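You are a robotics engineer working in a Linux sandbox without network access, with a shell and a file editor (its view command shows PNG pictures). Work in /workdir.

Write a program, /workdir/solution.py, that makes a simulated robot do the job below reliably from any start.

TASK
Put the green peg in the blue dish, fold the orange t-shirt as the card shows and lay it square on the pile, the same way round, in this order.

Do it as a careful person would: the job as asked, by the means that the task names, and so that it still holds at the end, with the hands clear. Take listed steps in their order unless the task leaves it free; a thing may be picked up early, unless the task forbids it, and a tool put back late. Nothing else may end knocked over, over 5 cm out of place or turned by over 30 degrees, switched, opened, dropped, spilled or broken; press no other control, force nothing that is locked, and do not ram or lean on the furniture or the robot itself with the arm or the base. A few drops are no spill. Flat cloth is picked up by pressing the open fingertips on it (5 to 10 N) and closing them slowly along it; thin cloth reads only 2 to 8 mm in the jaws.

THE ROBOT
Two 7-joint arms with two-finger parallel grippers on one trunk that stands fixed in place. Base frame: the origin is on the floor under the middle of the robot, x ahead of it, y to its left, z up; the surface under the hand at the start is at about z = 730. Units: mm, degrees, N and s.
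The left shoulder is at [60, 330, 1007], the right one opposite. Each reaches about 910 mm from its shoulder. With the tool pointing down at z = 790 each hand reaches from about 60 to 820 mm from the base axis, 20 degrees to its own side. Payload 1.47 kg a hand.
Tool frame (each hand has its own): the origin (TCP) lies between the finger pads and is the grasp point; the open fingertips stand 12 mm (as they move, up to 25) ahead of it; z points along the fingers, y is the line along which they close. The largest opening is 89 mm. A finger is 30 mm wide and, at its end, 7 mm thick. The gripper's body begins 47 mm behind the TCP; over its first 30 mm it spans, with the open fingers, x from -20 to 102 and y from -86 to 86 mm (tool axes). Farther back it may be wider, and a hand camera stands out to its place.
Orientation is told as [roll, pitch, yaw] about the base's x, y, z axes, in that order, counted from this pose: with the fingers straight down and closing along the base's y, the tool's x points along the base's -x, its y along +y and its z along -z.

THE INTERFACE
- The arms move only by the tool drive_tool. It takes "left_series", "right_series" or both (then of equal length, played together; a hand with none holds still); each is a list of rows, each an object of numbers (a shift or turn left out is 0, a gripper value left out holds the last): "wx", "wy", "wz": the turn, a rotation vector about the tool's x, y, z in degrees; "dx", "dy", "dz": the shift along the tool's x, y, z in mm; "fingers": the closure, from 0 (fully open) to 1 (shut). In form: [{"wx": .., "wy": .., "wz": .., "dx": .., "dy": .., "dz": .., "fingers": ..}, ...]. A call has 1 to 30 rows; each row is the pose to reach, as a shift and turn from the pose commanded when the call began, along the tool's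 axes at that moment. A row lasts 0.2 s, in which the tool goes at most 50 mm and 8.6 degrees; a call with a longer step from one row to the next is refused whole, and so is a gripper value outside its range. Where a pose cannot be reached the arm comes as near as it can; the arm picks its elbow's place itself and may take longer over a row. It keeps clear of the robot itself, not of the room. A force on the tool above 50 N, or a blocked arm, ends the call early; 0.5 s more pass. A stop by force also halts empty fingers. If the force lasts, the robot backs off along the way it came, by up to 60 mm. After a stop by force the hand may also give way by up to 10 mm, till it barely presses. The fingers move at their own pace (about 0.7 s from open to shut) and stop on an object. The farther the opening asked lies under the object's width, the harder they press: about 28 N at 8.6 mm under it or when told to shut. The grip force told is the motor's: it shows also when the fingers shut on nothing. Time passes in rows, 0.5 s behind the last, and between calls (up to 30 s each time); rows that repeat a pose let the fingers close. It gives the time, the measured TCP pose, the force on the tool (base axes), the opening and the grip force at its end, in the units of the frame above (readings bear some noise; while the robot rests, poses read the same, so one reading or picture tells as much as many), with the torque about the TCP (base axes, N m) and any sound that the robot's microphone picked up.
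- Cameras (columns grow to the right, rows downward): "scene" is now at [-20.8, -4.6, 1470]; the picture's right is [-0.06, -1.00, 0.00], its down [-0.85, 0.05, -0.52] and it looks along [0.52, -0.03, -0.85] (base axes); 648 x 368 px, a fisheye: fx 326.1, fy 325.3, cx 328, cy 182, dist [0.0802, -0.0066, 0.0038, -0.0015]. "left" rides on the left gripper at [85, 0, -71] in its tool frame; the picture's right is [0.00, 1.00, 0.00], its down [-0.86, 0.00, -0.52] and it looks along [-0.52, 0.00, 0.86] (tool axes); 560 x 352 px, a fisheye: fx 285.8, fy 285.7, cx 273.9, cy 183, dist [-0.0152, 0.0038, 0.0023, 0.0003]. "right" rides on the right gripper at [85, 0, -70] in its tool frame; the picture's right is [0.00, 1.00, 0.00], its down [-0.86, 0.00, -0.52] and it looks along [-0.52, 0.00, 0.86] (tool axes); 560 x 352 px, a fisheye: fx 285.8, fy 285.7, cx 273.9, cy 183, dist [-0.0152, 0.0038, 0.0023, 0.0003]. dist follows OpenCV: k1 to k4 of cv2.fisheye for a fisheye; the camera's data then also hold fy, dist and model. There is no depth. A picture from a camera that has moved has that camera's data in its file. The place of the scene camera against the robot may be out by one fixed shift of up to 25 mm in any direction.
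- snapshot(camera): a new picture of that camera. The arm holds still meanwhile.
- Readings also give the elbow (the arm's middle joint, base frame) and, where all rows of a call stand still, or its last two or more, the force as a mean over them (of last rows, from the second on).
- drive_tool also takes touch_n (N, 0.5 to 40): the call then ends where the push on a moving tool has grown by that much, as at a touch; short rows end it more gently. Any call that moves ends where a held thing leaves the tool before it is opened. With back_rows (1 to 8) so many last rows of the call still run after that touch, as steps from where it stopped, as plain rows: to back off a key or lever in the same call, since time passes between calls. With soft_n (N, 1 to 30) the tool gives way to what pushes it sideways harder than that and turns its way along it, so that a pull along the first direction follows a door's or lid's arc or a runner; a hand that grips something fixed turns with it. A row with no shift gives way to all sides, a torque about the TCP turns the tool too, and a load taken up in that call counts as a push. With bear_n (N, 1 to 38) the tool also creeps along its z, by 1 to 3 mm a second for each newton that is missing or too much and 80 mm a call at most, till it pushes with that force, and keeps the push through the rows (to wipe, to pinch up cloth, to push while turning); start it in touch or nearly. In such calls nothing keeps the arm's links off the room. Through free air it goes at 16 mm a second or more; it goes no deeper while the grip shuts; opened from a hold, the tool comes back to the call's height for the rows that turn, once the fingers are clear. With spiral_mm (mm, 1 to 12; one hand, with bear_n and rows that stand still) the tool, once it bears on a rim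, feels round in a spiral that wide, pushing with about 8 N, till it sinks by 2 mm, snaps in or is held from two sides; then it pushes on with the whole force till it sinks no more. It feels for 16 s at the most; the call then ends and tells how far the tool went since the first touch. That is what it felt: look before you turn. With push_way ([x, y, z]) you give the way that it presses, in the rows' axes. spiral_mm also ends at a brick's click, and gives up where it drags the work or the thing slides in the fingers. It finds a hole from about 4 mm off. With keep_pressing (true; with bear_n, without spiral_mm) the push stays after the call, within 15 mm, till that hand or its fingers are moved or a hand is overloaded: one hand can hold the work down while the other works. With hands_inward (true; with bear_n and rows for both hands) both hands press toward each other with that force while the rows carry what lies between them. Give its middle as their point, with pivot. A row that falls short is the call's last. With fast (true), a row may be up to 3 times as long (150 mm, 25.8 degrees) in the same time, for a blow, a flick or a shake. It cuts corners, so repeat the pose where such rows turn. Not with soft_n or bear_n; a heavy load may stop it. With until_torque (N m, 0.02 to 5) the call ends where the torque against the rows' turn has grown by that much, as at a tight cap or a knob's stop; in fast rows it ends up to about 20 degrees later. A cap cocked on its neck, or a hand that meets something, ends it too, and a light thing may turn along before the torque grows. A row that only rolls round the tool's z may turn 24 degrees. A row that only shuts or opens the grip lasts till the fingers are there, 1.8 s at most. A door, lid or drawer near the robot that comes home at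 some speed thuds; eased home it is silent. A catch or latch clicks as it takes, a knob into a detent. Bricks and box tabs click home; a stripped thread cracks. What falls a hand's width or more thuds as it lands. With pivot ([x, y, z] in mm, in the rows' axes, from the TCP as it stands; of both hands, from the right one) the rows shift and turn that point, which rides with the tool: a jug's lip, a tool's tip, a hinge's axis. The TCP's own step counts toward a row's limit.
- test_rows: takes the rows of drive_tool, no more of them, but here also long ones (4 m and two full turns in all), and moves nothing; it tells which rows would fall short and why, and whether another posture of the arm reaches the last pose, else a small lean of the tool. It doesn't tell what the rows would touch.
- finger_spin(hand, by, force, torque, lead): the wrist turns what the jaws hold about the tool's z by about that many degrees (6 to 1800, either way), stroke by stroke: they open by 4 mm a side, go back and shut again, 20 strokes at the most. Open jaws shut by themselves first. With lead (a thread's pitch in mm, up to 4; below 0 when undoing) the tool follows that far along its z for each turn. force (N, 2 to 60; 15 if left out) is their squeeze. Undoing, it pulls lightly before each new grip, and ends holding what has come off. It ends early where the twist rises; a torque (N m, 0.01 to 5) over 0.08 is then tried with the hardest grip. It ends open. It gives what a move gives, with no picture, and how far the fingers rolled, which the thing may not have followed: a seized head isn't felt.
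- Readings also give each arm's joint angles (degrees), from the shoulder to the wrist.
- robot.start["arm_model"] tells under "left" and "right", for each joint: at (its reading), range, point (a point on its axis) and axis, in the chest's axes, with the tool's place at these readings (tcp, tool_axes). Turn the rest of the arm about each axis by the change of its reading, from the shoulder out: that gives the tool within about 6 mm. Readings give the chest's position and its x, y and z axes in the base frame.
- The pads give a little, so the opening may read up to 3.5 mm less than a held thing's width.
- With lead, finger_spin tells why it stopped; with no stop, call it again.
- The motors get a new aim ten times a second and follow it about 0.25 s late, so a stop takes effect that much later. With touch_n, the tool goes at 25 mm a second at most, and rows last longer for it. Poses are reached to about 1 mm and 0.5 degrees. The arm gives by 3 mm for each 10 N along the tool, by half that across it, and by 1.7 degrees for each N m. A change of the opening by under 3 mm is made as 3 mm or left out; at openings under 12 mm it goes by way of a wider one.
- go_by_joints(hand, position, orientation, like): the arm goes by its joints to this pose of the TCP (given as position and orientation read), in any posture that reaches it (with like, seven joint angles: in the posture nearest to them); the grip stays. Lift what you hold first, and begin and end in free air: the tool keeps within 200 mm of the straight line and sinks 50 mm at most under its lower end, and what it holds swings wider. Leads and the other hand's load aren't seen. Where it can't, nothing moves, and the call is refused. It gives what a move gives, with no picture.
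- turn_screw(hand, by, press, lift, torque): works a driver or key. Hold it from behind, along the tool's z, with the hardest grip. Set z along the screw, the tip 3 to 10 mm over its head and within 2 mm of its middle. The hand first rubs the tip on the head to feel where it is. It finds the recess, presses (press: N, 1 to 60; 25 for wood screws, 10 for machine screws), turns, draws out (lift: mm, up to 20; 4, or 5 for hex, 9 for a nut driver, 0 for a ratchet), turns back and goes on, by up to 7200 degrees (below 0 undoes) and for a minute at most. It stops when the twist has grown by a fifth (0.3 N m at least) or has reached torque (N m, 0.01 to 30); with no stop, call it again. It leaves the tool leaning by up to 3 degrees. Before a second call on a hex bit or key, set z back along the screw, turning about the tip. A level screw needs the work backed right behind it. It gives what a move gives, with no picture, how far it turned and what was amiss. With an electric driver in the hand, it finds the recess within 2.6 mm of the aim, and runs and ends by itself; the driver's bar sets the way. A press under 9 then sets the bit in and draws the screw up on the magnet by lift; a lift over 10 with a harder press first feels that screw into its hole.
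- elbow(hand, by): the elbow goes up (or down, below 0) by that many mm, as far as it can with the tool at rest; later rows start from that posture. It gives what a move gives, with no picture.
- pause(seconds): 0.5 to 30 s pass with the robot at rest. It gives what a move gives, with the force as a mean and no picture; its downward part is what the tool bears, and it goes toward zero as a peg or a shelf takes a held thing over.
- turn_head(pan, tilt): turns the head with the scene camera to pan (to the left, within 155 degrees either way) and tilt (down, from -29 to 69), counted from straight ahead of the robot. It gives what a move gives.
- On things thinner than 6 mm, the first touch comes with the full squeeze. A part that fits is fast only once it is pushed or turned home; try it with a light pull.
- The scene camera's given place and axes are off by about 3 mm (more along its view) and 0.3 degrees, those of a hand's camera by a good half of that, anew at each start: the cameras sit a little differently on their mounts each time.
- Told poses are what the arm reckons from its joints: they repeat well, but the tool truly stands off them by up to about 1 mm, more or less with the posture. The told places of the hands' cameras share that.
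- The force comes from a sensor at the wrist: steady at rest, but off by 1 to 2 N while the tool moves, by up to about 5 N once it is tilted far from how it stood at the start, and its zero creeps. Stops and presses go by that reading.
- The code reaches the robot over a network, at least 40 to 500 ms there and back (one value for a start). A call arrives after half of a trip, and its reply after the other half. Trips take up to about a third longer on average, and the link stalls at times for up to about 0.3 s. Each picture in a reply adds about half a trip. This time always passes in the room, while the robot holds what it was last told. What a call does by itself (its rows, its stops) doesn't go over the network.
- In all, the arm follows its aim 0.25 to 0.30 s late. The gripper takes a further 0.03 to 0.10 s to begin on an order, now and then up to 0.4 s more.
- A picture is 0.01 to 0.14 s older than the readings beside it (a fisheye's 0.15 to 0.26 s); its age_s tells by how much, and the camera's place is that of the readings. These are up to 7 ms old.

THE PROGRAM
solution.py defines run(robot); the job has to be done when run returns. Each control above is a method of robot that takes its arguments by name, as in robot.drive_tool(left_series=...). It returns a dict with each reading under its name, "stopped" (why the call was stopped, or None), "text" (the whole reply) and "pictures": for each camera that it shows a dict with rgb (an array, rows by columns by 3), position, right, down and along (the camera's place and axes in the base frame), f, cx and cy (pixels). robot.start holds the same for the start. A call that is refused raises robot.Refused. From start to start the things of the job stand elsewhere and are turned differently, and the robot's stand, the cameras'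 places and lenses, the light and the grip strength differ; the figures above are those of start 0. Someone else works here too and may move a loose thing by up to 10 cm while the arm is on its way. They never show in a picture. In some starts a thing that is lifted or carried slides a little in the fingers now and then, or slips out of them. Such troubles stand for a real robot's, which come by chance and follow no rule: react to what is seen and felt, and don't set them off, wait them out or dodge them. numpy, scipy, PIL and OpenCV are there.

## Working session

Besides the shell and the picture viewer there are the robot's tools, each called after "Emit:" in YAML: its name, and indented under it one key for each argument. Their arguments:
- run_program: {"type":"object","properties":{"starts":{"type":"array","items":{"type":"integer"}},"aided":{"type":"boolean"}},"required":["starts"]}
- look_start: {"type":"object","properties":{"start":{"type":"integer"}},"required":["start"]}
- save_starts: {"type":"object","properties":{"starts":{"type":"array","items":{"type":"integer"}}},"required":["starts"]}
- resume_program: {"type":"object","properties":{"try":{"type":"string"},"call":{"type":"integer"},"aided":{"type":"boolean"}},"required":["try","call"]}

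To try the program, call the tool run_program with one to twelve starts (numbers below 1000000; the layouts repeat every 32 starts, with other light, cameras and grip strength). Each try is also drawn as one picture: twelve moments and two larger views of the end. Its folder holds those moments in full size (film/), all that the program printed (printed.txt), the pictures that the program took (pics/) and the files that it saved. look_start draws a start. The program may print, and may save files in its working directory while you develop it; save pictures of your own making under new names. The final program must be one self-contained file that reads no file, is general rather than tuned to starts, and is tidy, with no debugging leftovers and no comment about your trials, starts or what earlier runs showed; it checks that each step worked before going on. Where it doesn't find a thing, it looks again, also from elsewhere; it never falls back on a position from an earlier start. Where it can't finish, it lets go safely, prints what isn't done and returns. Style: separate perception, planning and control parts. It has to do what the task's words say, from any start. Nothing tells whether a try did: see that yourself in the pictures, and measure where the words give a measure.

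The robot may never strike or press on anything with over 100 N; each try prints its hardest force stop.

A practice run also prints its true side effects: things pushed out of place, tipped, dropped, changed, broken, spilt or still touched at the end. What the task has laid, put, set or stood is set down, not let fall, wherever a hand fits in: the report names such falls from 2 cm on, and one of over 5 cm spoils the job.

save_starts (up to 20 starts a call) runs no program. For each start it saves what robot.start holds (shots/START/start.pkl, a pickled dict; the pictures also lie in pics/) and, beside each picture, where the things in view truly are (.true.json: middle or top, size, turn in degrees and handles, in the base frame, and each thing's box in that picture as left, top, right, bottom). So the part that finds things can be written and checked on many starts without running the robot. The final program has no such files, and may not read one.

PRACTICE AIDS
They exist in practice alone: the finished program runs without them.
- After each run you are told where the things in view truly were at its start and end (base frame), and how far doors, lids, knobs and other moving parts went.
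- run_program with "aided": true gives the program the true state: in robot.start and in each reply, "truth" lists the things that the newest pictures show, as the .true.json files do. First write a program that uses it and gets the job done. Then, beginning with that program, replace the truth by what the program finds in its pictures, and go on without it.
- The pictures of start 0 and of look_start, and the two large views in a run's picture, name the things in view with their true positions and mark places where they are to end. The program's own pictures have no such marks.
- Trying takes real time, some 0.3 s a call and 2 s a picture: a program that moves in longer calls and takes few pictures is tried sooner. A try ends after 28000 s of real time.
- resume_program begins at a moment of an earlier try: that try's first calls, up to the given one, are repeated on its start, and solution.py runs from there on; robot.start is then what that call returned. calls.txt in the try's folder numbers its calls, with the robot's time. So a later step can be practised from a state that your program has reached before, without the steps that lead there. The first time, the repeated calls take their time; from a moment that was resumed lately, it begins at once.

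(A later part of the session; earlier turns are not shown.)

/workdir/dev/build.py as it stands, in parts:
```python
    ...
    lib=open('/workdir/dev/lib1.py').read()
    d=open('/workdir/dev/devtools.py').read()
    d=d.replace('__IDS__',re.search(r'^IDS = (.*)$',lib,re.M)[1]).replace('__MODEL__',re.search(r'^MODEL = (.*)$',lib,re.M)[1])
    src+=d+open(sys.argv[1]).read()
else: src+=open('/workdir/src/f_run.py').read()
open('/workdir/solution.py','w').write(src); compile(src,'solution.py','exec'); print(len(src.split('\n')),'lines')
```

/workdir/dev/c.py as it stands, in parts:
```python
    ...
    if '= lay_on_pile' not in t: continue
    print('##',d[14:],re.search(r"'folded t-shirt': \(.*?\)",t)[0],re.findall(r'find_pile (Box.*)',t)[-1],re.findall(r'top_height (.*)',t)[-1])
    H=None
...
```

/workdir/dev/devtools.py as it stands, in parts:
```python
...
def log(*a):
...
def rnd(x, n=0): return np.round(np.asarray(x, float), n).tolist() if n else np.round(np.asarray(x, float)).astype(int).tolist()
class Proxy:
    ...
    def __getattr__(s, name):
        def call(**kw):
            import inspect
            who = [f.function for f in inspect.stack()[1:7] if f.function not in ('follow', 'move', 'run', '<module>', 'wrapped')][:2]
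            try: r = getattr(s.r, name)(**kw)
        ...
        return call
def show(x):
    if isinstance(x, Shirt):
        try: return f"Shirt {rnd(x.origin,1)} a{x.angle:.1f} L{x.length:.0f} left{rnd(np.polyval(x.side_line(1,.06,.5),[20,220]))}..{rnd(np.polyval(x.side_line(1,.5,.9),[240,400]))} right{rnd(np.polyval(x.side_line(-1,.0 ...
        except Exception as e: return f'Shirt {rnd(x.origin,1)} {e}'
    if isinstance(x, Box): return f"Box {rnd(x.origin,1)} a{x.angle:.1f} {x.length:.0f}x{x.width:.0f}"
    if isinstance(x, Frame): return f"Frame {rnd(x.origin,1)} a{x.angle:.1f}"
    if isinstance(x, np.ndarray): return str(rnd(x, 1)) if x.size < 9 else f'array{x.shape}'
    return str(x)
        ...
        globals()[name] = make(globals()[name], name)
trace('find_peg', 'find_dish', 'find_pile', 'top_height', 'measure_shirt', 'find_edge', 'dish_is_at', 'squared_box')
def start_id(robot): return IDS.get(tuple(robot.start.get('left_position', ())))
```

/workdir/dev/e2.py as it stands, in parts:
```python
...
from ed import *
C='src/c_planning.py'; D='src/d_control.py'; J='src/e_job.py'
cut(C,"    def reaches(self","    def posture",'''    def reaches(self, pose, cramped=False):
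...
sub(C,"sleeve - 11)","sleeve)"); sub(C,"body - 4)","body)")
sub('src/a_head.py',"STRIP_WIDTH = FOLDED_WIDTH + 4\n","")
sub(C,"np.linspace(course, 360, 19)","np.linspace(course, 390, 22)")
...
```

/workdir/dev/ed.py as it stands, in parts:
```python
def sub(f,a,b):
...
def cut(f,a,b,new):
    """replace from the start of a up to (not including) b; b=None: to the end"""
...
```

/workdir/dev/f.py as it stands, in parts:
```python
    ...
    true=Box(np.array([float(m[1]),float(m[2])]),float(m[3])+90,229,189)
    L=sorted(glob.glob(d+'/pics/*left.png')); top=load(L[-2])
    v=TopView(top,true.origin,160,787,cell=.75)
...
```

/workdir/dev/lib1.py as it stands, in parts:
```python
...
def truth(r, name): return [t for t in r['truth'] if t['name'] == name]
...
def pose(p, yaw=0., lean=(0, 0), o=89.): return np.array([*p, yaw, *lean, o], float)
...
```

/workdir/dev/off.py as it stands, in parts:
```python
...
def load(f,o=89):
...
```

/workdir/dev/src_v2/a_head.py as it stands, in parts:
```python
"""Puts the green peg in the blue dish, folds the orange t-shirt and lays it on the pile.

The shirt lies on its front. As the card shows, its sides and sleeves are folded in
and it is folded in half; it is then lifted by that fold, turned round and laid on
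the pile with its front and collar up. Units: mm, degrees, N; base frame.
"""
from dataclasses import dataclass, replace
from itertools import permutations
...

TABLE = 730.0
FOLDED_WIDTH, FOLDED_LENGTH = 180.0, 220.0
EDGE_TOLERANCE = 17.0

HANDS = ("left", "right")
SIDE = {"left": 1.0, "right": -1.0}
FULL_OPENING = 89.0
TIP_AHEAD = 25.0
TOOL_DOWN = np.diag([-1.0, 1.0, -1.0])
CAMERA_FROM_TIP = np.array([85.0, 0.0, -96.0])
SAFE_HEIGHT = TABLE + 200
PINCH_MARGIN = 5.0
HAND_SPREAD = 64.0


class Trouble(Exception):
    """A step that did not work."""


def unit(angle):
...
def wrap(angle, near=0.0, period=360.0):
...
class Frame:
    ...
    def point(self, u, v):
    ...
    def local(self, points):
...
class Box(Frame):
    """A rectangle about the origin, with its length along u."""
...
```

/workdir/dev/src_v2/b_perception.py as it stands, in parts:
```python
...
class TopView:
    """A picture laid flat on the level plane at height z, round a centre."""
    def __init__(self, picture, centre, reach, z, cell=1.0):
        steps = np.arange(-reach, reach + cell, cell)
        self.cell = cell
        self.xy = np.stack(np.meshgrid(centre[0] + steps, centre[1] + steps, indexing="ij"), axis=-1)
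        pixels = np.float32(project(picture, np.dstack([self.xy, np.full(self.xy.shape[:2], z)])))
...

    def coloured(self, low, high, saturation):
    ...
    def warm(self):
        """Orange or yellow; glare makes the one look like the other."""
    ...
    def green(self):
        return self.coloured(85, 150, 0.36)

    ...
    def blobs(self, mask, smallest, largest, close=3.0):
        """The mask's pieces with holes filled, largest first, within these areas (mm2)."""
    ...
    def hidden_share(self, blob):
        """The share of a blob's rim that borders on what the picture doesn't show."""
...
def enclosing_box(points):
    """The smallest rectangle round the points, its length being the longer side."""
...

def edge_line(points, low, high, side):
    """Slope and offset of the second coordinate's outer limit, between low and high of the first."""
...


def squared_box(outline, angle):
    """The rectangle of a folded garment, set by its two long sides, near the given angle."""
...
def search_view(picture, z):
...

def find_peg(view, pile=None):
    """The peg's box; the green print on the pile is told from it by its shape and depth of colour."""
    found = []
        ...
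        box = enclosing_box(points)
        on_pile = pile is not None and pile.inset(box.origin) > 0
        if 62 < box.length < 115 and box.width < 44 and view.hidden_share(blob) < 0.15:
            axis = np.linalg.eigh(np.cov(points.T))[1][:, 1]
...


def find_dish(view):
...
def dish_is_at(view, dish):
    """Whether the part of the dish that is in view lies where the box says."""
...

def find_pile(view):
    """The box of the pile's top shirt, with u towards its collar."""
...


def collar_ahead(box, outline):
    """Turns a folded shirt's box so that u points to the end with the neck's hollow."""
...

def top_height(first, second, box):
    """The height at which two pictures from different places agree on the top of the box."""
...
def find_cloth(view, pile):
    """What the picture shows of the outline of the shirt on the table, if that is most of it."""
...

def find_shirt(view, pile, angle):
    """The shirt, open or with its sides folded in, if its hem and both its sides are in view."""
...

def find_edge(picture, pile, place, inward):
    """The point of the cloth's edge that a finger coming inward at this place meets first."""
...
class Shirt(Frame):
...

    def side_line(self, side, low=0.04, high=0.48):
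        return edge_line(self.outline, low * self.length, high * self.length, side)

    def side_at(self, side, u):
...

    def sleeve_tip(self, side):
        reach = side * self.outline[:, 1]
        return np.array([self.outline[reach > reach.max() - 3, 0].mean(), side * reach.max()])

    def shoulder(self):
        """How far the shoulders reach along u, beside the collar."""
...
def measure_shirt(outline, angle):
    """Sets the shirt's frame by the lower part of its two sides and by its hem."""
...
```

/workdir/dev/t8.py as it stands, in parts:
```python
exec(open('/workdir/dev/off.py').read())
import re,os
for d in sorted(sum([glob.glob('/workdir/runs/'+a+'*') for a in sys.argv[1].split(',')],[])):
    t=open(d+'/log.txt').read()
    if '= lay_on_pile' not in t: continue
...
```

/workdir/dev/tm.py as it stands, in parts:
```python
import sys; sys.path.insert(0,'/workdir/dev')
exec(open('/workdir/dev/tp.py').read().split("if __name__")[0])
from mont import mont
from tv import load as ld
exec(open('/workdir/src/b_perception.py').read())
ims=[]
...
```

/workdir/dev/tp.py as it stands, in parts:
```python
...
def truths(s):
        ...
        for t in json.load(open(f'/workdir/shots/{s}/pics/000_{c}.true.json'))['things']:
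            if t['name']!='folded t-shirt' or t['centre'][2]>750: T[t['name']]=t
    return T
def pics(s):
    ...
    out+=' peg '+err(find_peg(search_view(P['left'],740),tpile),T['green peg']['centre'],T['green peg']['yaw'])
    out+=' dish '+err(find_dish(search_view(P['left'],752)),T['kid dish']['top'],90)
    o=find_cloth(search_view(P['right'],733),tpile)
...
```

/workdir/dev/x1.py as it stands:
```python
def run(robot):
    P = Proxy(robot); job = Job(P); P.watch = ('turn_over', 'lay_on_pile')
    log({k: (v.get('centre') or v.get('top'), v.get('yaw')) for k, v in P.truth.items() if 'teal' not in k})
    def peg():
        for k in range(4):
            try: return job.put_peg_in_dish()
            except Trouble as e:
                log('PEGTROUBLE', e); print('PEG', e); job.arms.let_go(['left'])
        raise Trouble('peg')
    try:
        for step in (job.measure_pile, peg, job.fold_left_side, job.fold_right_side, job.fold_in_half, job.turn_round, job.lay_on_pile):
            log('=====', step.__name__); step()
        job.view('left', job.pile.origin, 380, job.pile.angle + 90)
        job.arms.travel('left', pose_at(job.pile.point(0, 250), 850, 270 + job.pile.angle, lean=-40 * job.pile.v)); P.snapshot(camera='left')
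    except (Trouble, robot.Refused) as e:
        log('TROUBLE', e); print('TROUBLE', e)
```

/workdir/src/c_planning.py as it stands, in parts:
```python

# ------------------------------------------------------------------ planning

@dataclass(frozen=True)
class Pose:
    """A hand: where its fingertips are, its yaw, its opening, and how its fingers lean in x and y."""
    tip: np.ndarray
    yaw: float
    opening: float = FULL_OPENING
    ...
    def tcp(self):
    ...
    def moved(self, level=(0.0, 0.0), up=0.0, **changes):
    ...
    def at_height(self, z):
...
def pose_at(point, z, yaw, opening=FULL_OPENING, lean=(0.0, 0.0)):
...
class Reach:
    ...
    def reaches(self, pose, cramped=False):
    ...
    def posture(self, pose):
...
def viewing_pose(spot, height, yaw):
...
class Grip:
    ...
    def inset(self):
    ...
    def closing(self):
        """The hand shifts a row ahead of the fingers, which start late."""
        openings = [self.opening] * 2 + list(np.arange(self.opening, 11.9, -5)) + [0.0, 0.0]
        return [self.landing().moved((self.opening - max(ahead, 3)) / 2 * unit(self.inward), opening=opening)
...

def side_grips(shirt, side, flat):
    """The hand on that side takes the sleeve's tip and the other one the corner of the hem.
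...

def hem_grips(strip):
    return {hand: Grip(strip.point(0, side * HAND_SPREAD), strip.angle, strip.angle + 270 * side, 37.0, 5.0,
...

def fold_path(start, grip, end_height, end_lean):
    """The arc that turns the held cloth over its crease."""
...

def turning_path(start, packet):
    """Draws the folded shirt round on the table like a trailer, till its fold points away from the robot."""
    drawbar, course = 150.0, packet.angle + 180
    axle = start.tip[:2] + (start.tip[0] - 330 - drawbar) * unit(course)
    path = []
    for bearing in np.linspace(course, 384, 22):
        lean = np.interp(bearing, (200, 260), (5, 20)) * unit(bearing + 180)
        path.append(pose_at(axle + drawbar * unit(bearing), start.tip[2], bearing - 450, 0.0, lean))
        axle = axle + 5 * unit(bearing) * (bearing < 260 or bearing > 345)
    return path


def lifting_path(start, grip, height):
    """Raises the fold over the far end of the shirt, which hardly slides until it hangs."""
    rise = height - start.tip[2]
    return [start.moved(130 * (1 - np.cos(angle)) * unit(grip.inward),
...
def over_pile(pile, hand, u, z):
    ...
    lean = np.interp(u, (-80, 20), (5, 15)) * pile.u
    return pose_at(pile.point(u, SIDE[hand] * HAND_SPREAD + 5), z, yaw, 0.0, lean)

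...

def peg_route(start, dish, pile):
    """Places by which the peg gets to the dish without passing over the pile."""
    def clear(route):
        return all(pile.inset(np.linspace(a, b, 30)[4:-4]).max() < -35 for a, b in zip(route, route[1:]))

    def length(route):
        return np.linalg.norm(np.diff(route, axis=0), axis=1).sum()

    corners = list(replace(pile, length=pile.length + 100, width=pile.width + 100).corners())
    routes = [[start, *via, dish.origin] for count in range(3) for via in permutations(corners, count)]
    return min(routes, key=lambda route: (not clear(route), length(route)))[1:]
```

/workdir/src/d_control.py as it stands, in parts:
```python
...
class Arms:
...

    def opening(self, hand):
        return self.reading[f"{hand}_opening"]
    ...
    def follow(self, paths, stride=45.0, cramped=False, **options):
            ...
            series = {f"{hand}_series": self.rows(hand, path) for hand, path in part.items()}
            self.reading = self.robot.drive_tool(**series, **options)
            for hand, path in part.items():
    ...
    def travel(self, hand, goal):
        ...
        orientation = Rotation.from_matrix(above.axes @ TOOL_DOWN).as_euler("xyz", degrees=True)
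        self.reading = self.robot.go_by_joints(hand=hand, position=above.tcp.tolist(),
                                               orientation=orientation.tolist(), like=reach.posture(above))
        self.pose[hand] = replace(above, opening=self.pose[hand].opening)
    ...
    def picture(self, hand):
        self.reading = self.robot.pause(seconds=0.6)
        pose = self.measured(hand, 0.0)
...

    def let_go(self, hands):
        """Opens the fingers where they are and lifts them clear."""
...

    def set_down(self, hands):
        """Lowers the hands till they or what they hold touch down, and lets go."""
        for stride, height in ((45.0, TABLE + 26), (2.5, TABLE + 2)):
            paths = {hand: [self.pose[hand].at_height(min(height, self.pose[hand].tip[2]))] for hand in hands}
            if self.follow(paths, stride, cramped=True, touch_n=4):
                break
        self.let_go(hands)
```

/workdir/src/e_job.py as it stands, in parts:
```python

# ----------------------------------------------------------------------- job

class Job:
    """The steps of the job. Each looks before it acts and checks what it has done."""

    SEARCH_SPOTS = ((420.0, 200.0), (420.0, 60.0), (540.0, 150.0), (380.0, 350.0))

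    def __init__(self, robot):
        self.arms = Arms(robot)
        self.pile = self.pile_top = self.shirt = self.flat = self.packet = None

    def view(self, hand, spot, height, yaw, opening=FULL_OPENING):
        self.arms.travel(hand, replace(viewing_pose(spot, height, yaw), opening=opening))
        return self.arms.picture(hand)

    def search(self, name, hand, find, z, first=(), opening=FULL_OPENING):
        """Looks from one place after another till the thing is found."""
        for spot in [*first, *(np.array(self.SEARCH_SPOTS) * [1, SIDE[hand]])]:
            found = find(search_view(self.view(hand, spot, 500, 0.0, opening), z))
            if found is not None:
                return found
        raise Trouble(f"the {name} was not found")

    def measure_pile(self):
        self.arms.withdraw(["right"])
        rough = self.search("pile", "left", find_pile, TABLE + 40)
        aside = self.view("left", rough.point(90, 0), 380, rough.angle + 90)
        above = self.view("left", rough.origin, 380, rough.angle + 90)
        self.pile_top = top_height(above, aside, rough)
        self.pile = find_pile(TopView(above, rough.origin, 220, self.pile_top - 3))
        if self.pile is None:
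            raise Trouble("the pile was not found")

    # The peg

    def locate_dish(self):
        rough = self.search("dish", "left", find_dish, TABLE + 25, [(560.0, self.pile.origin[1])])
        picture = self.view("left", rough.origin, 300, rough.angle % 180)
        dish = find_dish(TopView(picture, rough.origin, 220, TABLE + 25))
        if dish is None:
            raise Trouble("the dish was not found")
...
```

```bash
cd /workdir && python3 - <<'E'
exec(open('dev/ed.py').read())
# ---------------- head
cut('src/a_head.py','"""Puts','from dataclasses','''"""Puts the green peg in the blue dish, folds the orange t-shirt and lays it on the pile.

The shirt lies on its front. As the card shows, its sides and sleeves are folded in and
it is folded in half. It is then drawn round on the table, lifted by that fold with both
hands and laid on the pile with its front and collar up. Units: mm, degrees, N; base frame.
"""
''')
cut('src/a_head.py','TABLE = 730.0','class Trouble','''TABLE = 730.0
DISH_RIM = TABLE + 25
FOLDED_WIDTH, FOLDED_LENGTH = 180.0, 220.0
NEAT_WITHIN = 25.0

HANDS = ("left", "right")
SIDE = {"left": 1.0, "right": -1.0}
FULL_OPENING = 89.0
TIP_AHEAD = 25.0
TOOL_DOWN = np.diag([-1.0, 1.0, -1.0])
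CAMERA_FROM_TIP = np.array([85.0, 0.0, -96.0])
SAFE_HEIGHT = TABLE + 200


''')
# ---------------- perception
f='src/b_perception.py'
sub(f,"self.coloured(85, 150, 0.36)","self.coloured(85, 150, 0.24)")
sub(f,'''"""The peg's box; the green print on the pile is told from it by its shape and depth of colour."""''','''"""The peg's box; the green print on the pile is told from it by its shape and place."""''')
sub(f,"def find_peg(view, pile=None):","def find_peg(view, pile):")
sub(f,"on_pile = pile is not None and pile.inset(box.origin) > 0","on_pile = pile.inset(box.origin) > 0")
sub(f,"and box.width < 44 and","and 13 < box.width < 44 and")
cut(f,"def find_pile(view):","def collar_ahead",'''def find_folded(view, mask):
    """The box of the folded shirt nearest to the middle of the view, with u towards its collar."""
    area, found = FOLDED_WIDTH * FOLDED_LENGTH, []
    for blob in view.blobs(mask, 0.6 * area, 1.6 * area):
        outline = view.outline(blob)
        rough = enclosing_box(outline)
        if rough.length < 1.3 * FOLDED_LENGTH and view.hidden_share(blob) < 0.1:
            found.append(collar_ahead(squared_box(outline, rough.angle), outline))
    return min(found, key=lambda box: np.linalg.norm(box.origin - view.centre), default=None)


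def find_pile(view):
    return find_folded(view, view.warm() & (view.hue > 35))


def find_laid_shirt(view, pile):
    """The shirt on top of the pile, if the print on its front shows."""
    inner = pile.inset(view.xy) > 30
    if view.green()[inner].mean() < 0.03 or view.warm()[inner].mean() < 0.5:
        return None
    return find_folded(view, view.warm() & (view.hue < np.median(view.hue[inner & view.warm()]) + 11))


def pile_beside_shirt(view, pile):
    """The pile's box, set by the part that a shirt hanging behind it leaves in view."""
    ahead = pile.local(view.xy)[..., 0] < pile.length / 2 - 45
    for blob in view.blobs(view.warm() & ahead, 50 * FOLDED_WIDTH, FOLDED_LENGTH * FOLDED_WIDTH * 1.6):
        part = squared_box(view.outline(blob), pile.angle)
        if abs(part.width - pile.width) < 12:
            return replace(pile, origin=part.point((pile.length - part.length) / 2, 0), angle=part.angle)
    return pile


''')
sub(f,"        self.cell = cell\n","        self.centre, self.cell = np.array(centre), cell\n")
cut(f,"def find_shirt(view","def find_edge","")
sub(f,'''    def side_line(self, side, low=0.04, high=0.48):
        return edge_line(self.outline, low * self.length, high * self.length, side)
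''','''    def side_line(self, side):
        """The side below the sleeve."""
        return edge_line(self.outline, 0.04 * self.length, 0.48 * self.length, side)
''')
sub(f,'''    def sleeve_tip(self, side):
        reach = side * self.outline[:, 1]
        return np.array([self.outline[reach > reach.max() - 3, 0].mean(), side * reach.max()])
''','''    def width(self):
        return self.side_at(1, self.length / 4) - self.side_at(-1, self.length / 4)

    def sleeve_tip(self, side):
        upper = self.outline[self.outline[:, 0] > self.length / 2]
        reach = side * upper[:, 1]
        return np.array([upper[reach > reach.max() - 3, 0].mean(), side * reach.max()])
''')
# ---------------- planning
f='src/c_planning.py'
sub(f,"- planning\n\n@dataclass","- planning\n\nPINCH_MARGIN = 5.0\nHAND_SPREAD = 64.0\n\n\n@dataclass")
sub(f,"list(np.arange(self.opening, 11.9, -5))","list(np.linspace(self.opening, 12, 6))")
cut(f,"def side_grips","def fold_path",'''def side_grips(shirt, side, width):
    """Grips on what lies beyond that width from the other side: the sleeve's tip and the hem's corner.

    The hand on that side takes the sleeve. The depths allow for the round of the crease.
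    """
    near, far = HANDS[::int(side)]
    other_side = shirt.side_line(-side)
    inward = shirt.angle + np.degrees(np.arctan(other_side[0])) - 90 * side
    grips = {}
    for hand, (u, v), turn, allowance in ((near, shirt.sleeve_tip(side), 180 * side, -9),
                                          (far, (22, shirt.side_at(side, 22)), 0, 3)):
        beyond = side * (v - np.polyval(other_side, u)) - width
        if beyond + allowance > 34:
            grips[hand] = Grip(shirt.point(u, v), inward, shirt.angle + turn, 32.0, 1.5, beyond + allowance)
    return grips


def hem_grips(strip):
    return {hand: Grip(strip.point(0, side * HAND_SPREAD), strip.angle, strip.angle + 270 * side, 37.0, 5.0,
                       strip.shoulder() / 2 - 1) for hand, side in SIDE.items()}


def turning_grips(packet):
    """One hand on the middle of the fold. A packet is the folded shirt's box, with u towards the fold."""
    return {"right": Grip(packet.point(packet.length / 2, 0), packet.angle + 180, packet.angle - 90, 37.0, 6.0)}


def carrying_grips(packet):
    return {hand: Grip(packet.point(packet.length / 2, side * HAND_SPREAD), packet.angle + 180,
                       packet.angle + 270 * side, 37.0, 6.0) for hand, side in SIDE.items()}


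def set_on_edges(grips, edges):
    """The grips on the edges as seen from close by. Their bites make up for a slanting edge."""
    outward = {hand: (grip.edge - edges[hand]) @ unit(grip.inward) for hand, grip in grips.items()}
    extra = {hand: out - np.mean(list(outward.values())) for hand, out in outward.items()}
    return {hand: replace(grip, edge=edges[hand], opening=grip.opening + extra[hand], depth=grip.depth + extra[hand])
            for hand, grip in grips.items()}


''')
cut(f,"def turning_path","def lifting_path",'''def turning_path(start, packet):
    """Draws the packet round on the table like a trailer, till its fold points away from the robot."""
    drawbar, turning_x = 150.0, 330.0
    axle = start.tip[:2] - drawbar * packet.u
    if packet.angle < -160:
        axle = axle + (start.tip[0] - turning_x) * packet.u
    path = []
    for bearing in np.linspace(packet.angle, 24, 22):
        lean = np.interp(bearing, (-160, -100), (5, 20)) * unit(bearing + 180)
        path.append(pose_at(axle + drawbar * unit(bearing), start.tip[2], bearing - 90, 0.0, lean))
        axle = axle + 5 * unit(bearing) * (bearing < -100 or bearing > -15)
    return path


''')
sub(f,"SIDE[hand] * HAND_SPREAD + 5)","SIDE[hand] * HAND_SPREAD + 3)")
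# ---------------- control
f='src/d_control.py'
sub(f,'''    def opening(self, hand):''','''    def command(self, control, **arguments):
        try:
            self.reading = getattr(self.robot, control)(**arguments)
        except self.robot.Refused as refusal:
            raise Trouble(f"a move was refused: {refusal}") from refusal

    def opening(self, hand):''')
sub(f,"self.reading = self.robot.drive_tool(**series, **options)",'self.command("drive_tool", **series, **options)')
sub(f,'''        self.reading = self.robot.go_by_joints(hand=hand, position=above.tcp.tolist(),
                                               orientation=orientation.tolist(), like=reach.posture(above))''','''        self.command("go_by_joints", hand=hand, position=above.tcp.tolist(), orientation=orientation.tolist(),
                     like=reach.posture(above))''')
sub(f,"self.reading = self.robot.pause(seconds=0.6)",'self.command("pause", seconds=0.6)')
cut(f,"    def let_go(self",None,'''    def set_down(self, hands):
        """Lowers the hands till they or what they hold touch down."""
        for stride, height in ((45.0, TABLE + 26), (2.5, TABLE + 2)):
            paths = {hand: [self.pose[hand].at_height(min(height, self.pose[hand].tip[2]))] for hand in hands}
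            if self.follow(paths, stride, cramped=True, touch_n=4):
                return

    def let_go(self, hands):
        """Opens the fingers where they are and lifts them clear."""
        opened = {hand: self.pose[hand].moved(opening=max(self.opening(hand) + 15, 30.0)) for hand in hands}
        self.follow({hand: [pose, pose, pose, pose.moved(up=60)] for hand, pose in opened.items()}, cramped=True)

    def free_hands(self):
        """Sets down whatever the hands hold and takes them out of the way."""
        shut = [hand for hand in HANDS if self.pose[hand].opening == 0]
        holding = [hand for hand in shut if self.hold([hand])]
        if holding:
            self.set_down(holding)
        if shut:
            self.let_go(shut)
        self.withdraw()
''')
open('src/e_job.py','w').write('''

# ----------------------------------------------------------------------- job

class Job:
    """The steps of the job. Each looks, does what is left to do, and looks again."""

    SEARCH_SPOTS = ((420.0, 200.0), (420.0, 60.0), (540.0, 150.0), (380.0, 350.0))

    def __init__(self, robot):
        self.arms = Arms(robot)
        self.pile = self.pile_top = self.dish = None
        self.cloth_middle = self.shirt = self.packet = None
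        self.shirt_angle = self.fold_angle = 0.0
        self.laid = False

    def repeat(self, look, act, tries=4):
        """Acts on what a look shows is left to do, till a look shows that nothing is."""
        for _ in range(tries):
            todo, reason = look(), "a look shows that the step did not work"
            if not todo:
                return
            try:
                act(todo)
            except Trouble as trouble:
                reason = str(trouble)
                self.arms.free_hands()
        if look():
            raise Trouble(reason)

    # Looking

    def view(self, hand, spot, height, yaw, opening=FULL_OPENING):
        self.arms.travel(hand, replace(viewing_pose(spot, height, yaw), opening=opening))
        return self.arms.picture(hand)

    def search(self, name, hand, find, z, first=(), opening=FULL_OPENING):
        """Looks from one place after another till the thing is found."""
        for spot in [*first, *(np.array(self.SEARCH_SPOTS) * [1, SIDE[hand]])]:
            found = find(search_view(self.view(hand, spot, 500, 0.0, opening), z))
            if found is not None:
                return found
        raise Trouble(f"the {name} was not found")

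    def locate_pile(self):
        """Measures the pile's top from right above it, and its height from two places."""
        self.arms.withdraw(["right"])
        for _ in range(3):
            known = self.pile or self.search("pile", "left", find_pile, TABLE + 40)
            above = self.view("left", known.origin, 380, known.angle + 90)
            if self.pile_top is None:
                self.pile_top = top_height(above, self.view("left", known.point(90, 0), 380, known.angle + 90), known)
            self.pile = find_pile(TopView(above, known.origin, 240, self.pile_top - 3))
            if self.pile is not None and np.linalg.norm(self.pile.origin - known.origin) < 30:
                return
        raise Trouble("the pile could not be measured")

    def dish_without_peg(self):
        """The dish, unless the peg lies in it."""
        for _ in range(3):
            known = self.dish or self.search("dish", "left", find_dish, DISH_RIM, [(560.0, self.pile.origin[1])])
            picture = self.view("left", known.origin, 300, known.angle % 180)
            self.dish = find_dish(TopView(picture, known.origin, 220, DISH_RIM))
            if self.dish is not None and np.linalg.norm(self.dish.origin - known.origin) < 30:
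                peg = find_peg(TopView(picture, known.origin, 220, TABLE + 17), self.pile)
                return None if peg is not None and self.dish.inset(peg.corners()).min() > 0 else self.dish
        raise Trouble("the dish could not be measured")

    def cloth_outline(self, z, height, yaw, offset=(0.0, 0.0), opening=FULL_OPENING):
        """The outline of the shirt on the table, seen from above its middle, wherever that has got to."""
        def find(view):
            return find_cloth(view, self.pile)

        for _ in range(4):
            spot = self.cloth_middle
            if spot is None:
                spot = middle_of(self.search("orange shirt", "right", find, z, opening=14.0))
            outline = find(TopView(self.view("right", spot + offset, height, yaw, opening), spot, 400, z))
            self.cloth_middle = None if outline is None else middle_of(outline)
            if outline is not None and np.linalg.norm(self.cloth_middle - spot) < 50:
                return outline
        raise Trouble("the orange shirt could not be measured")

    def locate_shirt(self):
        angle = self.shirt.angle if self.shirt else 0.0
        self.shirt = measure_shirt(self.cloth_outline(TABLE + 4, 490, angle, -50 * unit(angle), 14.0), angle)
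        return self.shirt

    def locate_packet(self):
        outline = self.cloth_outline(TABLE + 16, 330, wrap(self.fold_angle, period=180) - 90)
        self.packet = squared_box(outline, self.fold_angle)
        self.fold_angle = self.packet.angle
        if max(abs(self.packet.length - FOLDED_LENGTH), abs(self.packet.width - FOLDED_WIDTH)) > 2 * NEAT_WITHIN:
            raise Trouble(f"the folded shirt measures {self.packet.width:.0f} x {self.packet.length:.0f} mm")
        return self.packet

    # The peg

    def put_peg_in_dish(self):
        self.locate_pile()
        self.repeat(self.dish_without_peg, lambda dish: self.carry_peg(self.take_peg(), dish), tries=6)
        self.arms.withdraw(["left"])

    def take_peg(self):
        """Hovers over the peg till it is seen right under the hand and grips its middle. Gives the height under it."""
        arms = self.arms
        peg = self.search("peg", "left", lambda view: find_peg(view, self.pile), TABLE + 10)
        for _ in range(4):
            floor = self.pile_top if self.pile.inset(peg.origin) > 0 else TABLE
            hover = pose_at(peg.origin, floor + 95, wrap(peg.angle, 60, 180), 42.0)
            arms.travel("left", hover)
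            aim, peg = peg, find_peg(TopView(arms.picture("left"), peg.origin, 160, floor + 12), self.pile)
            if peg is None:
                raise Trouble("the peg is not where it was seen")
            if np.linalg.norm(peg.origin - aim.origin) < 10:
                break
        grip = pose_at(peg.origin, floor + 4, wrap(peg.angle, hover.yaw, 180), 42.0)
        arms.move("left", grip.moved(up=50), grip.moved(up=28))
        arms.move("left", grip, touch_n=8)
        if arms.pose["left"].tip[2] > floor + 14:
            raise Trouble("the fingers met something beside the peg")
        arms.move("left", replace(arms.pose["left"], opening=0.0))
        if not 10 < arms.opening("left") < 32:
            raise Trouble("the peg could not be gripped")
        return floor

    def carry_peg(self, floor, dish):
        """Carries the peg low and sets it into the dish; if that has moved, it goes back where it lay."""
        arms = self.arms
        route = peg_route(arms.pose["left"].at_height(max(floor + 20, DISH_RIM + 21)), dish, self.pile)
        arms.move("left", *route, stride=25)
        if not dish_is_at(TopView(arms.picture("left"), dish.origin, 110, DISH_RIM), dish):
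            arms.move("left", *route[::-1], stride=25)
        arms.set_down(["left"])
        arms.let_go(["left"])

    # The shirt

    def take(self, grips, thickness=1.0):
        """Sets the grips by a close look at their edges, pinches, and feels that each hand holds the cloth."""
        arms = self.arms
        arms.withdraw()
        for hand, grip in grips.items():
            arms.travel(hand, grip.landing().moved(up=95))
        edges = {hand: find_edge(arms.picture(hand), self.pile, grip.edge, grip.inward) for hand, grip in grips.items()}
        if any(edge is None or np.linalg.norm(edge - grips[hand].edge) > 14 for hand, edge in edges.items()):
            raise Trouble("the cloth is not where it was seen")
        grips = set_on_edges(grips, edges)
        arms.pinch(grips)
        if not arms.hold(grips, thickness):
            raise Trouble("the cloth could not be gripped")
        return grips

    def turn_over(self, grips, end_height, end_lean):
        """Folds the held cloth over; if a hand loses it, the other one still ends the fold."""
        arms = self.arms
        paths = {hand: fold_path(arms.pose[hand], grip, end_height, end_lean) for hand, grip in grips.items()}
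        try:
            arms.follow(paths, stride=48)
        except Trouble:
            if arms.hold(grips):
                raise
            arms.follow({hand: path[-1:] for hand, path in paths.items()}, stride=25)
        arms.follow({hand: wiping_path(arms.pose[hand], unit(grip.inward)) for hand, grip in grips.items()})
        arms.withdraw()

    def fold_sides(self):
        width = (self.locate_shirt().width() + FOLDED_WIDTH) / 2
        self.repeat(lambda: side_grips(self.locate_shirt(), 1, width), self.fold_left_side)
        self.repeat(lambda: side_grips(self.locate_shirt(), -1, FOLDED_WIDTH + 2),
                    lambda grips: self.turn_over(self.take(grips), 22, 20))

    def fold_left_side(self, grips):
        """First draws the shirt as far to the left as the left hand needs it for the other side's corner."""
        arms = self.arms
        shift = shift_into_reach(self.shirt, arms.reach["left"])
        grips = self.take(grips)
        if shift > 0 and len(grips) == 2:
            lifts = {"left": 45.0, "right": 15.0}
            arms.follow({hand: [arms.pose[hand].moved(shift * self.shirt.v, lifts[hand])] for hand in grips}, stride=16)
            grips = {hand: replace(grip, depth=grip.depth - lifts[hand] / 9) for hand, grip in grips.items()}
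        self.turn_over(grips, 16, 12)

    def fold_in_half(self):
        def look():
            outline = self.cloth_outline(TABLE + 4, 370, self.shirt.angle - 90)
            if np.ptp(outline @ self.shirt.u) < 1.5 * FOLDED_LENGTH:
                return None
            self.shirt = measure_shirt(outline, self.shirt.angle)
            return hem_grips(self.shirt)

        self.repeat(look, lambda grips: self.turn_over(self.take(grips), 24, 0))
        self.fold_angle = self.shirt.angle - 180

    def turn_round(self):
        """Turns the packet so that its collar will point the same way as the pile's once it is turned over."""
        def draw_round(grips):
            arms = self.arms
            self.take(grips)
            try:
                arms.move("right", *turning_path(arms.pose["right"], self.packet), stride=28)
            finally:
                self.fold_angle = arms.pose["right"].yaw + 85
                self.cloth_middle = arms.pose["right"].tip[:2] - 80 * unit(self.fold_angle)
            arms.move("right", *leaving_path(arms.pose["right"], unit(self.fold_angle)))

        self.repeat(lambda: turning_grips(self.packet) if self.locate_packet().angle < -15 else None, draw_round)

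    def lay_on_pile(self):
        def look():
            if self.laid:
                return None
            self.locate_pile()
            self.arms.withdraw(["left"])
            return carrying_grips(self.locate_packet())

        self.repeat(look, self.carry_packet)

    def carry_packet(self, grips):
        arms = self.arms
        grips = self.take(grips, thickness=5.2)
        hanging = self.packet.length - np.mean([grip.inset for grip in grips.values()])
        height = self.pile_top + hanging + 35
        arms.follow({hand: lifting_path(arms.pose[hand], grip, height) for hand, grip in grips.items()}, stride=30)
        for _ in range(2):
            known = self.pile
            arms.follow({hand: [over_pile(known, hand, known.length / 2 + 28, height)] for hand in HANDS}, stride=28)
            seen = pile_beside_shirt(TopView(arms.picture("left"), known.origin, 240, self.pile_top - 3), known)
            if np.linalg.norm(seen.origin - known.origin) < 15:
                break
            self.pile = seen
        if not arms.hold(HANDS):
            raise Trouble("the folded shirt has slipped from a hand")
        end = self.packet.length / 2 - hanging
        arms.follow({hand: laying_path(self.pile, self.pile_top, hand, hanging, end) for hand in HANDS},
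                    stride=18, cramped=True)
        self.laid = True
        arms.follow({hand: leaving_path(arms.pose[hand], -self.pile.u) for hand in HANDS}, cramped=True)
        arms.withdraw()

    def check_result(self):
        picture = self.view("left", self.pile.origin, 380, self.pile.angle + 90)
        shirt = find_laid_shirt(TopView(picture, self.pile.origin, 240, self.pile_top + 22), self.pile)
        if shirt is None or abs(wrap(shirt.angle - self.pile.angle)) > 45:
            raise Trouble("the shirt is not seen on the pile with its front up and its collar the right way")
        off = np.abs(self.pile.local(shirt.corners()) - self.pile.local(self.pile.corners())).max()
        if off > NEAT_WITHIN:
            raise Trouble(f"the shirt lies {off:.0f} mm off the pile's edges")
        if self.dish_without_peg():
            raise Trouble("the peg is no longer in the dish")
        self.arms.withdraw()
''')
open('src/f_run.py','w').write('''

def run(robot):
    job = Job(robot)
    steps = [("the peg in the dish", job.put_peg_in_dish),
             ("the shirt's sides folded in", job.fold_sides),
             ("the shirt folded in half", job.fold_in_half),
             ("the shirt turned round", job.turn_round),
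             ("the shirt laid on the pile", job.lay_on_pile),
             ("a neat result", job.check_result)]
    for index, (_, step) in enumerate(steps):
        try:
            step()
        except Trouble as trouble:
            with suppress(Trouble):
                job.arms.free_hands()
            print(f"Stopped: {trouble}. Not done: {', '.join(name for name, _ in steps[index:])}.")
            return
    print("Done: the peg is in the dish and the folded shirt lies on the pile.")
''')
sub('src/a_head.py',"from dataclasses import","from contextlib import suppress\nfrom dataclasses import")
sub('src/e_job.py',"        self.shirt_angle = self.fold_angle = 0.0\n","        self.fold_angle = 0.0\n")
sub('src/b_perception.py',"def edge_line(",'''def middle_of(points):
    return (points.min(axis=0) + points.max(axis=0)) / 2


def edge_line(''')
f='src/c_planning.py'
sub(f,"def hem_grips(",'''def shift_into_reach(shirt, reach):
    """How far the shirt has to go to the left for the left hand to reach its right hem corner."""
    corner = pose_at(shirt.point(22, shirt.side_at(-1, 22) + 11), TABLE + 3, shirt.angle, lean=2 * shirt.v)
    return next((shift for shift in range(0, 200, 2) if reach.reaches(corner.moved(shift * shirt.v))), 0)


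def hem_grips(''')
cut(f,"def peg_route",None,'''def peg_route(start, dish, pile):
    """Poses by which the peg gets over the dish, lengthwise, without passing over the pile."""
    def clear(route):
        return all(pile.inset(np.linspace(a, b, 30)[4:-4]).max() < -35 for a, b in zip(route, route[1:]))

    def length(route):
        return np.linalg.norm(np.diff(route, axis=0), axis=1).sum()

    corners = list(replace(pile, length=pile.length + 100, width=pile.width + 100).corners())
    routes = [[start.tip[:2], *via, dish.origin] for count in range(3) for via in permutations(corners, count)]
    best = min(routes, key=lambda route: (not clear(route), length(route)))
    yaws = [start.yaw] * (len(best) - 1) + [wrap(dish.angle, 90, 180)]
    return [pose_at(place, start.tip[2], yaw, 0.0) for place, yaw in zip(best, yaws)]
''')
# ---------------- dev
f='dev/devtools.py'
cut(f,"def show(x):","    if isinstance(x, Box)",'''def show(x):
    if isinstance(x, Shirt):
        sl = lambda s, a, b: edge_line(x.outline, a * x.length, b * x.length, s)
        try: return f"Shirt {rnd(x.origin,1)} a{x.angle:.1f} L{x.length:.0f} left{rnd(np.polyval(sl(1,.06,.5),[20,220]))}..{rnd(np.polyval(sl(1,.5,.9),[240,400]))} right{rnd(np.polyval(sl(-1,.06,.5),[20,220]))}..{rnd(np.polyval(sl(-1,.5,.9),[240,400]))} tips{rnd(x.sleeve_tip(1))}{rnd(x.sleeve_tip(-1))} sh{x.shoulder():.0f}"
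        except Exception as e: return f'Shirt {rnd(x.origin,1)} {e}'
    if isinstance(x, dict): return ' '.join(f'{h[0]}:d{g.depth:.0f},o{g.opening:.0f}' for h, g in x.items())
''')
sub(f,"'dish_is_at', 'squared_box')","'dish_is_at', 'squared_box', 'pile_beside_shirt', 'find_laid_shirt', 'set_on_edges')")
sub(f,"('follow', 'move', 'run', '<module>', 'wrapped')","('follow', 'move', 'run', '<module>', 'wrapped', 'command', '<lambda>', '<dictcomp>', 'repeat', 'dev_step')")
sub(f,"inspect.stack()[1:7]","inspect.stack()[1:9]")
open('dev/x1.py','w').write(open('src/f_run.py').read().replace('def run(robot):','def real_run(robot):').replace('job = Job(robot)','global job; job = Job(robot)').replace("            step()","            log('=====', step.__name__); step()").replace("            with suppress","            log('TROUBLE', trouble)\n            with suppress")+'''
_init = Trouble.__init__
def _logged(self, *a): log('RAISED', *a); _init(self, *a)
Trouble.__init__ = _logged
def run(robot):
    P = Proxy(robot); P.watch = ('turn_over', 'carry_packet')
    log({k: (v.get('centre') or v.get('top'), v.get('yaw')) for k, v in P.truth.items() if 'teal' not in k})
    real_run(P)
    if job.laid:
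        job.view('left', job.pile.origin, 380, job.pile.angle + 90)
        job.arms.travel('left', pose_at(job.pile.point(0, 250), 850, 270 + job.pile.angle, lean=-40 * job.pile.v)); P.snapshot(camera='left')
''')
E
python3 dev/build.py dev/x1.py && python3 -m pyflakes solution.py 2>&1 | head; cat > dev/t9.py <<'E'
exec(open('/workdir/dev/off.py').read())
import re
for d in sorted(glob.glob('/workdir/runs/016*')):
    t=open(d+'/log.txt').read(); m=re.findall(r'find_pile Box (\[.*?\]) a(\S+) (\d+)x(\d+)',t)[-1]; z=float(re.findall(r'top_height (.*)',t)[-1])
    pile=Box(np.array(eval(m[0])),float(m[1]),float(m[2]),float(m[3]))
    L=sorted(glob.glob(d+'/pics/*left.png')); p=load(L[-3],7)
    s=pile_beside_shirt(TopView(p,pile.origin,240,z-3),pile); o=f'{d[14:]} hang {"same" if s is pile else np.round(pile.local(s.origin))} {s.angle-pile.angle:.1f}'
    fake=replace(pile,origin=pile.point(-60,50)); s=pile_beside_shirt(TopView(p,fake.origin,240,z-3),fake); o+=f' fake {"same" if s is fake else np.round(pile.local(s.origin))}'
    s=find_laid_shirt(TopView(load(L[-2]),pile.origin,240,z+22),pile)
    print(o,'laid',s and (np.round(pile.local(s.origin)),round(wrap(s.angle-pile.angle),1),round(np.abs(pile.local(s.corners())-pile.local(pile.corners())).max())))
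E
python3 dev/t9.py
```

```text
1052 lines
python3.13: No module named pyflakes
016_start1 hang [-3.  0.] -0.3 fake [-3. -0.] laid (array([ 5., -2.]), np.float64(-4.5), 12)
016_start10 hang [-0.  3.] -0.3 fake [-1.  2.] laid (array([6., 0.]), np.float64(-1.0), 10)
016_start2 hang [-0. -2.] 0.1 fake [-1. -3.] laid (array([ 6., -2.]), np.float64(-2.6), 11)
016_start3 hang [ 3. -2.] -0.1 fake [ 3. -3.] laid (array([4., 6.]), np.float64(0.9), 11)
016_start4 hang [-4.  1.] -0.2 fake [-5.  1.] laid (array([5., 6.]), np.float64(3.6), 15)
016_start5 hang [ 4. -1.] 0.1 fake [ 4. -2.] laid (array([6., 2.]), np.float64(1.3), 10)
016_start8 hang [-2. -8.] 0.2 fake [-3. -9.] laid (array([ 8., 11.]), np.float64(3.9), 21)
016_start9 hang [-3. -4.] 0.0 fake [-3. -5.] laid (array([4., 1.]), np.float64(1.0), 8)
```

Emit:
save_starts:
  starts: [32,33,34,35,36,37,38,39,40,41,42,43,44,45,46,47,48,49,50,51]

```text
shots/32: start.pkl, pics/000_scene.true.json, pics/000_right.true.json, pics/000_left.true.json
shots/33: start.pkl, pics/000_scene.true.json, pics/000_right.true.json, pics/000_left.true.json
shots/34: start.pkl, pics/000_scene.true.json, pics/000_right.true.json, pics/000_left.true.json
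shots/35: start.pkl, pics/000_scene.true.json, pics/000_right.true.json, pics/000_left.true.json
shots/36: start.pkl, pics/000_scene.true.json, pics/000_right.true.json, pics/000_left.true.json
shots/37: start.pkl, pics/000_scene.true.json, pics/000_right.true.json, pics/000_left.true.json
shots/38: start.pkl, pics/000_scene.true.json, pics/000_right.true.json, pics/000_left.true.json
shots/39: start.pkl, pics/000_scene.true.json, pics/000_right.true.json, pics/000_left.true.json
shots/40: start.pkl, pics/000_scene.true.json, pics/000_right.true.json, pics/000_left.true.json
shots/41: start.pkl, pics/000_scene.true.json, pics/000_right.true.json, pics/000_left.true.json
shots/42: start.pkl, pics/000_scene.true.json, pics/000_right.true.json, pics/000_left.true.json
shots/43: start.pkl, pics/000_scene.true.json, pics/000_right.true.json, pics/000_left.true.json
shots/44: start.pkl, pics/000_scene.true.json, pics/000_right.true.json, pics/000_left.true.json
shots/45: start.pkl, pics/000_scene.true.json, pics/000_right.true.json, pics/000_left.true.json
shots/46: start.pkl, pics/000_scene.true.json, pics/000_right.true.json, pics/000_left.true.json
shots/47: start.pkl, pics/000_scene.true.json, pics/000_right.true.json, pics/000_left.true.json
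shots/48: start.pkl, pics/000_scene.true.json, pics/000_right.true.json, pics/000_left.true.json
shots/49: start.pkl, pics/000_scene.true.json, pics/000_right.true.json, pics/000_left.true.json
shots/50: start.pkl, pics/000_scene.true.json, pics/000_right.true.json, pics/000_left.true.json
shots/51: start.pkl, pics/000_scene.true.json, pics/000_right.true.json, pics/000_left.true.json
```

```bash
cd /workdir && cat > dev/t10.py <<'E'
import sys; __name__='x'; exec(open('/workdir/dev/tp.py').read())
import glob
rows=[]
for d in glob.glob('/workdir/shots/*'):
    s=int(d.split('/')[-1]); T=truths(s); P=pics(s)
    tp=T['folded t-shirt']; pile=Box(np.array(tp['centre'][:2]),tp['yaw']+90,229,189)
    for h in HANDS:
        def st(c,z,l,w,a,f=None):
            v=TopView(P[h],c[:2],130,z,cell=2); m=v.seen&(Box(np.array(c[:2]),a,l,w).inset(v.xy)>0)
            if f: m&=f(v)
            if m.sum()<40: return [np.nan]*4
            return [*np.percentile(v.hue[m],[10,90]),np.percentile(v.saturation[m],15),np.median(v.value[m])]
        o=st(np.array(T['orange t-shirt']['centre'])-[70,0,0],733,240,240,0)
        y=st(tp['centre'],765,190,160,pile.angle,lambda v:np.abs(pile.local(v.xy)[...,1])>58)
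        g=st(T['green peg']['centre'],745,60,12,T['green peg']['yaw'],lambda v:v.saturation>.15)
        b=st(T['kid dish']['top'],745,100,70,90)
        rows.append([s,HANDS.index(h),*o,*y,*g,*b])
R=np.array(rows); np.set_printoptions(precision=2,suppress=True,linewidth=200)
for k,n in enumerate(['orange','yellow','green','blue']):
    A=R[:,2+4*k:6+4*k]; print(n,'n',np.isfinite(A[:,0]).sum())
    for name,col,sg in (('hue lo',0,1),('hue hi',1,-1),('sat lo',2,1),('val lo',3,1)):
        i=np.argsort(sg*A[:,col])[:4]; print('  ',name,[(int(R[j,0]),'LR'[int(R[j,1])],round(float(A[j,col]),2)) for j in i])
E
python3 dev/t10.py; python3 - <<'E'
import sys; __name__='x'; exec(open('/workdir/dev/tp.py').read())
for s in range(20):
    a,b=truths(s),truths(s+32)
    d=[np.abs(np.subtract(a[k].get('centre') or a[k]['top'],b[k].get('centre') or b[k]['top'])).max() for k in ('green peg','folded t-shirt','orange t-shirt','kid dish')]
    if max(d)>2: print(s,d)
E
```

```text
orange n 80
   hue lo [(39, 'L', 16.37), (9, 'L', 17.04), (13, 'R', 17.31), (44, 'L', 17.38)]
   hue hi [(1, 'L', 40.39), (19, 'L', 38.21), (18, 'L', 34.63), (0, 'R', 29.65)]
   sat lo [(19, 'L', 0.53), (1, 'L', 0.59), (32, 'L', 0.62), (18, 'L', 0.62)]
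   val lo [(12, 'L', 0.4), (9, 'L', 0.51), (9, 'R', 0.6), (13, 'R', 0.6)]
yellow n 79
   hue lo [(13, 'R', 37.61), (32, 'R', 39.3), (39, 'L', 39.42), (4, 'R', 40.11)]
   hue hi [(3, 'R', 60.2), (18, 'L', 60.09), (1, 'L', 60.09), (19, 'L', 60.09)]
   sat lo [(47, 'R', 0.45), (15, 'R', 0.53), (44, 'R', 0.53), (3, 'R', 0.54)]
   val lo [(13, 'R', 0.45), (32, 'R', 0.47), (12, 'L', 0.54), (7, 'R', 0.59)]
green n 68
   hue lo [(18, 'R', 103.32), (0, 'L', 104.14), (35, 'L', 105.82), (7, 'R', 106.28)]
   hue hi [(19, 'R', 134.67), (43, 'L', 133.91), (19, 'L', 131.24), (11, 'L', 130.44)]
   sat lo [(17, 'L', 0.27), (14, 'R', 0.27), (18, 'R', 0.31), (37, 'L', 0.32)]
   val lo [(43, 'L', 0.16), (19, 'R', 0.19), (13, 'R', 0.22), (17, 'L', 0.29)]
blue n 80
   hue lo [(1, 'L', 222.32), (37, 'L', 225.22), (42, 'L', 225.35), (19, 'L', 226.2)]
   hue hi [(48, 'R', 233.88), (4, 'R', 233.08), (45, 'R', 232.41), (46, 'R', 232.41)]
   sat lo [(37, 'L', 0.42), (1, 'L', 0.46), (48, 'L', 0.48), (4, 'R', 0.48)]
   val lo [(13, 'R', 0.26), (32, 'R', 0.32), (9, 'L', 0.33), (12, 'L', 0.34)]
```

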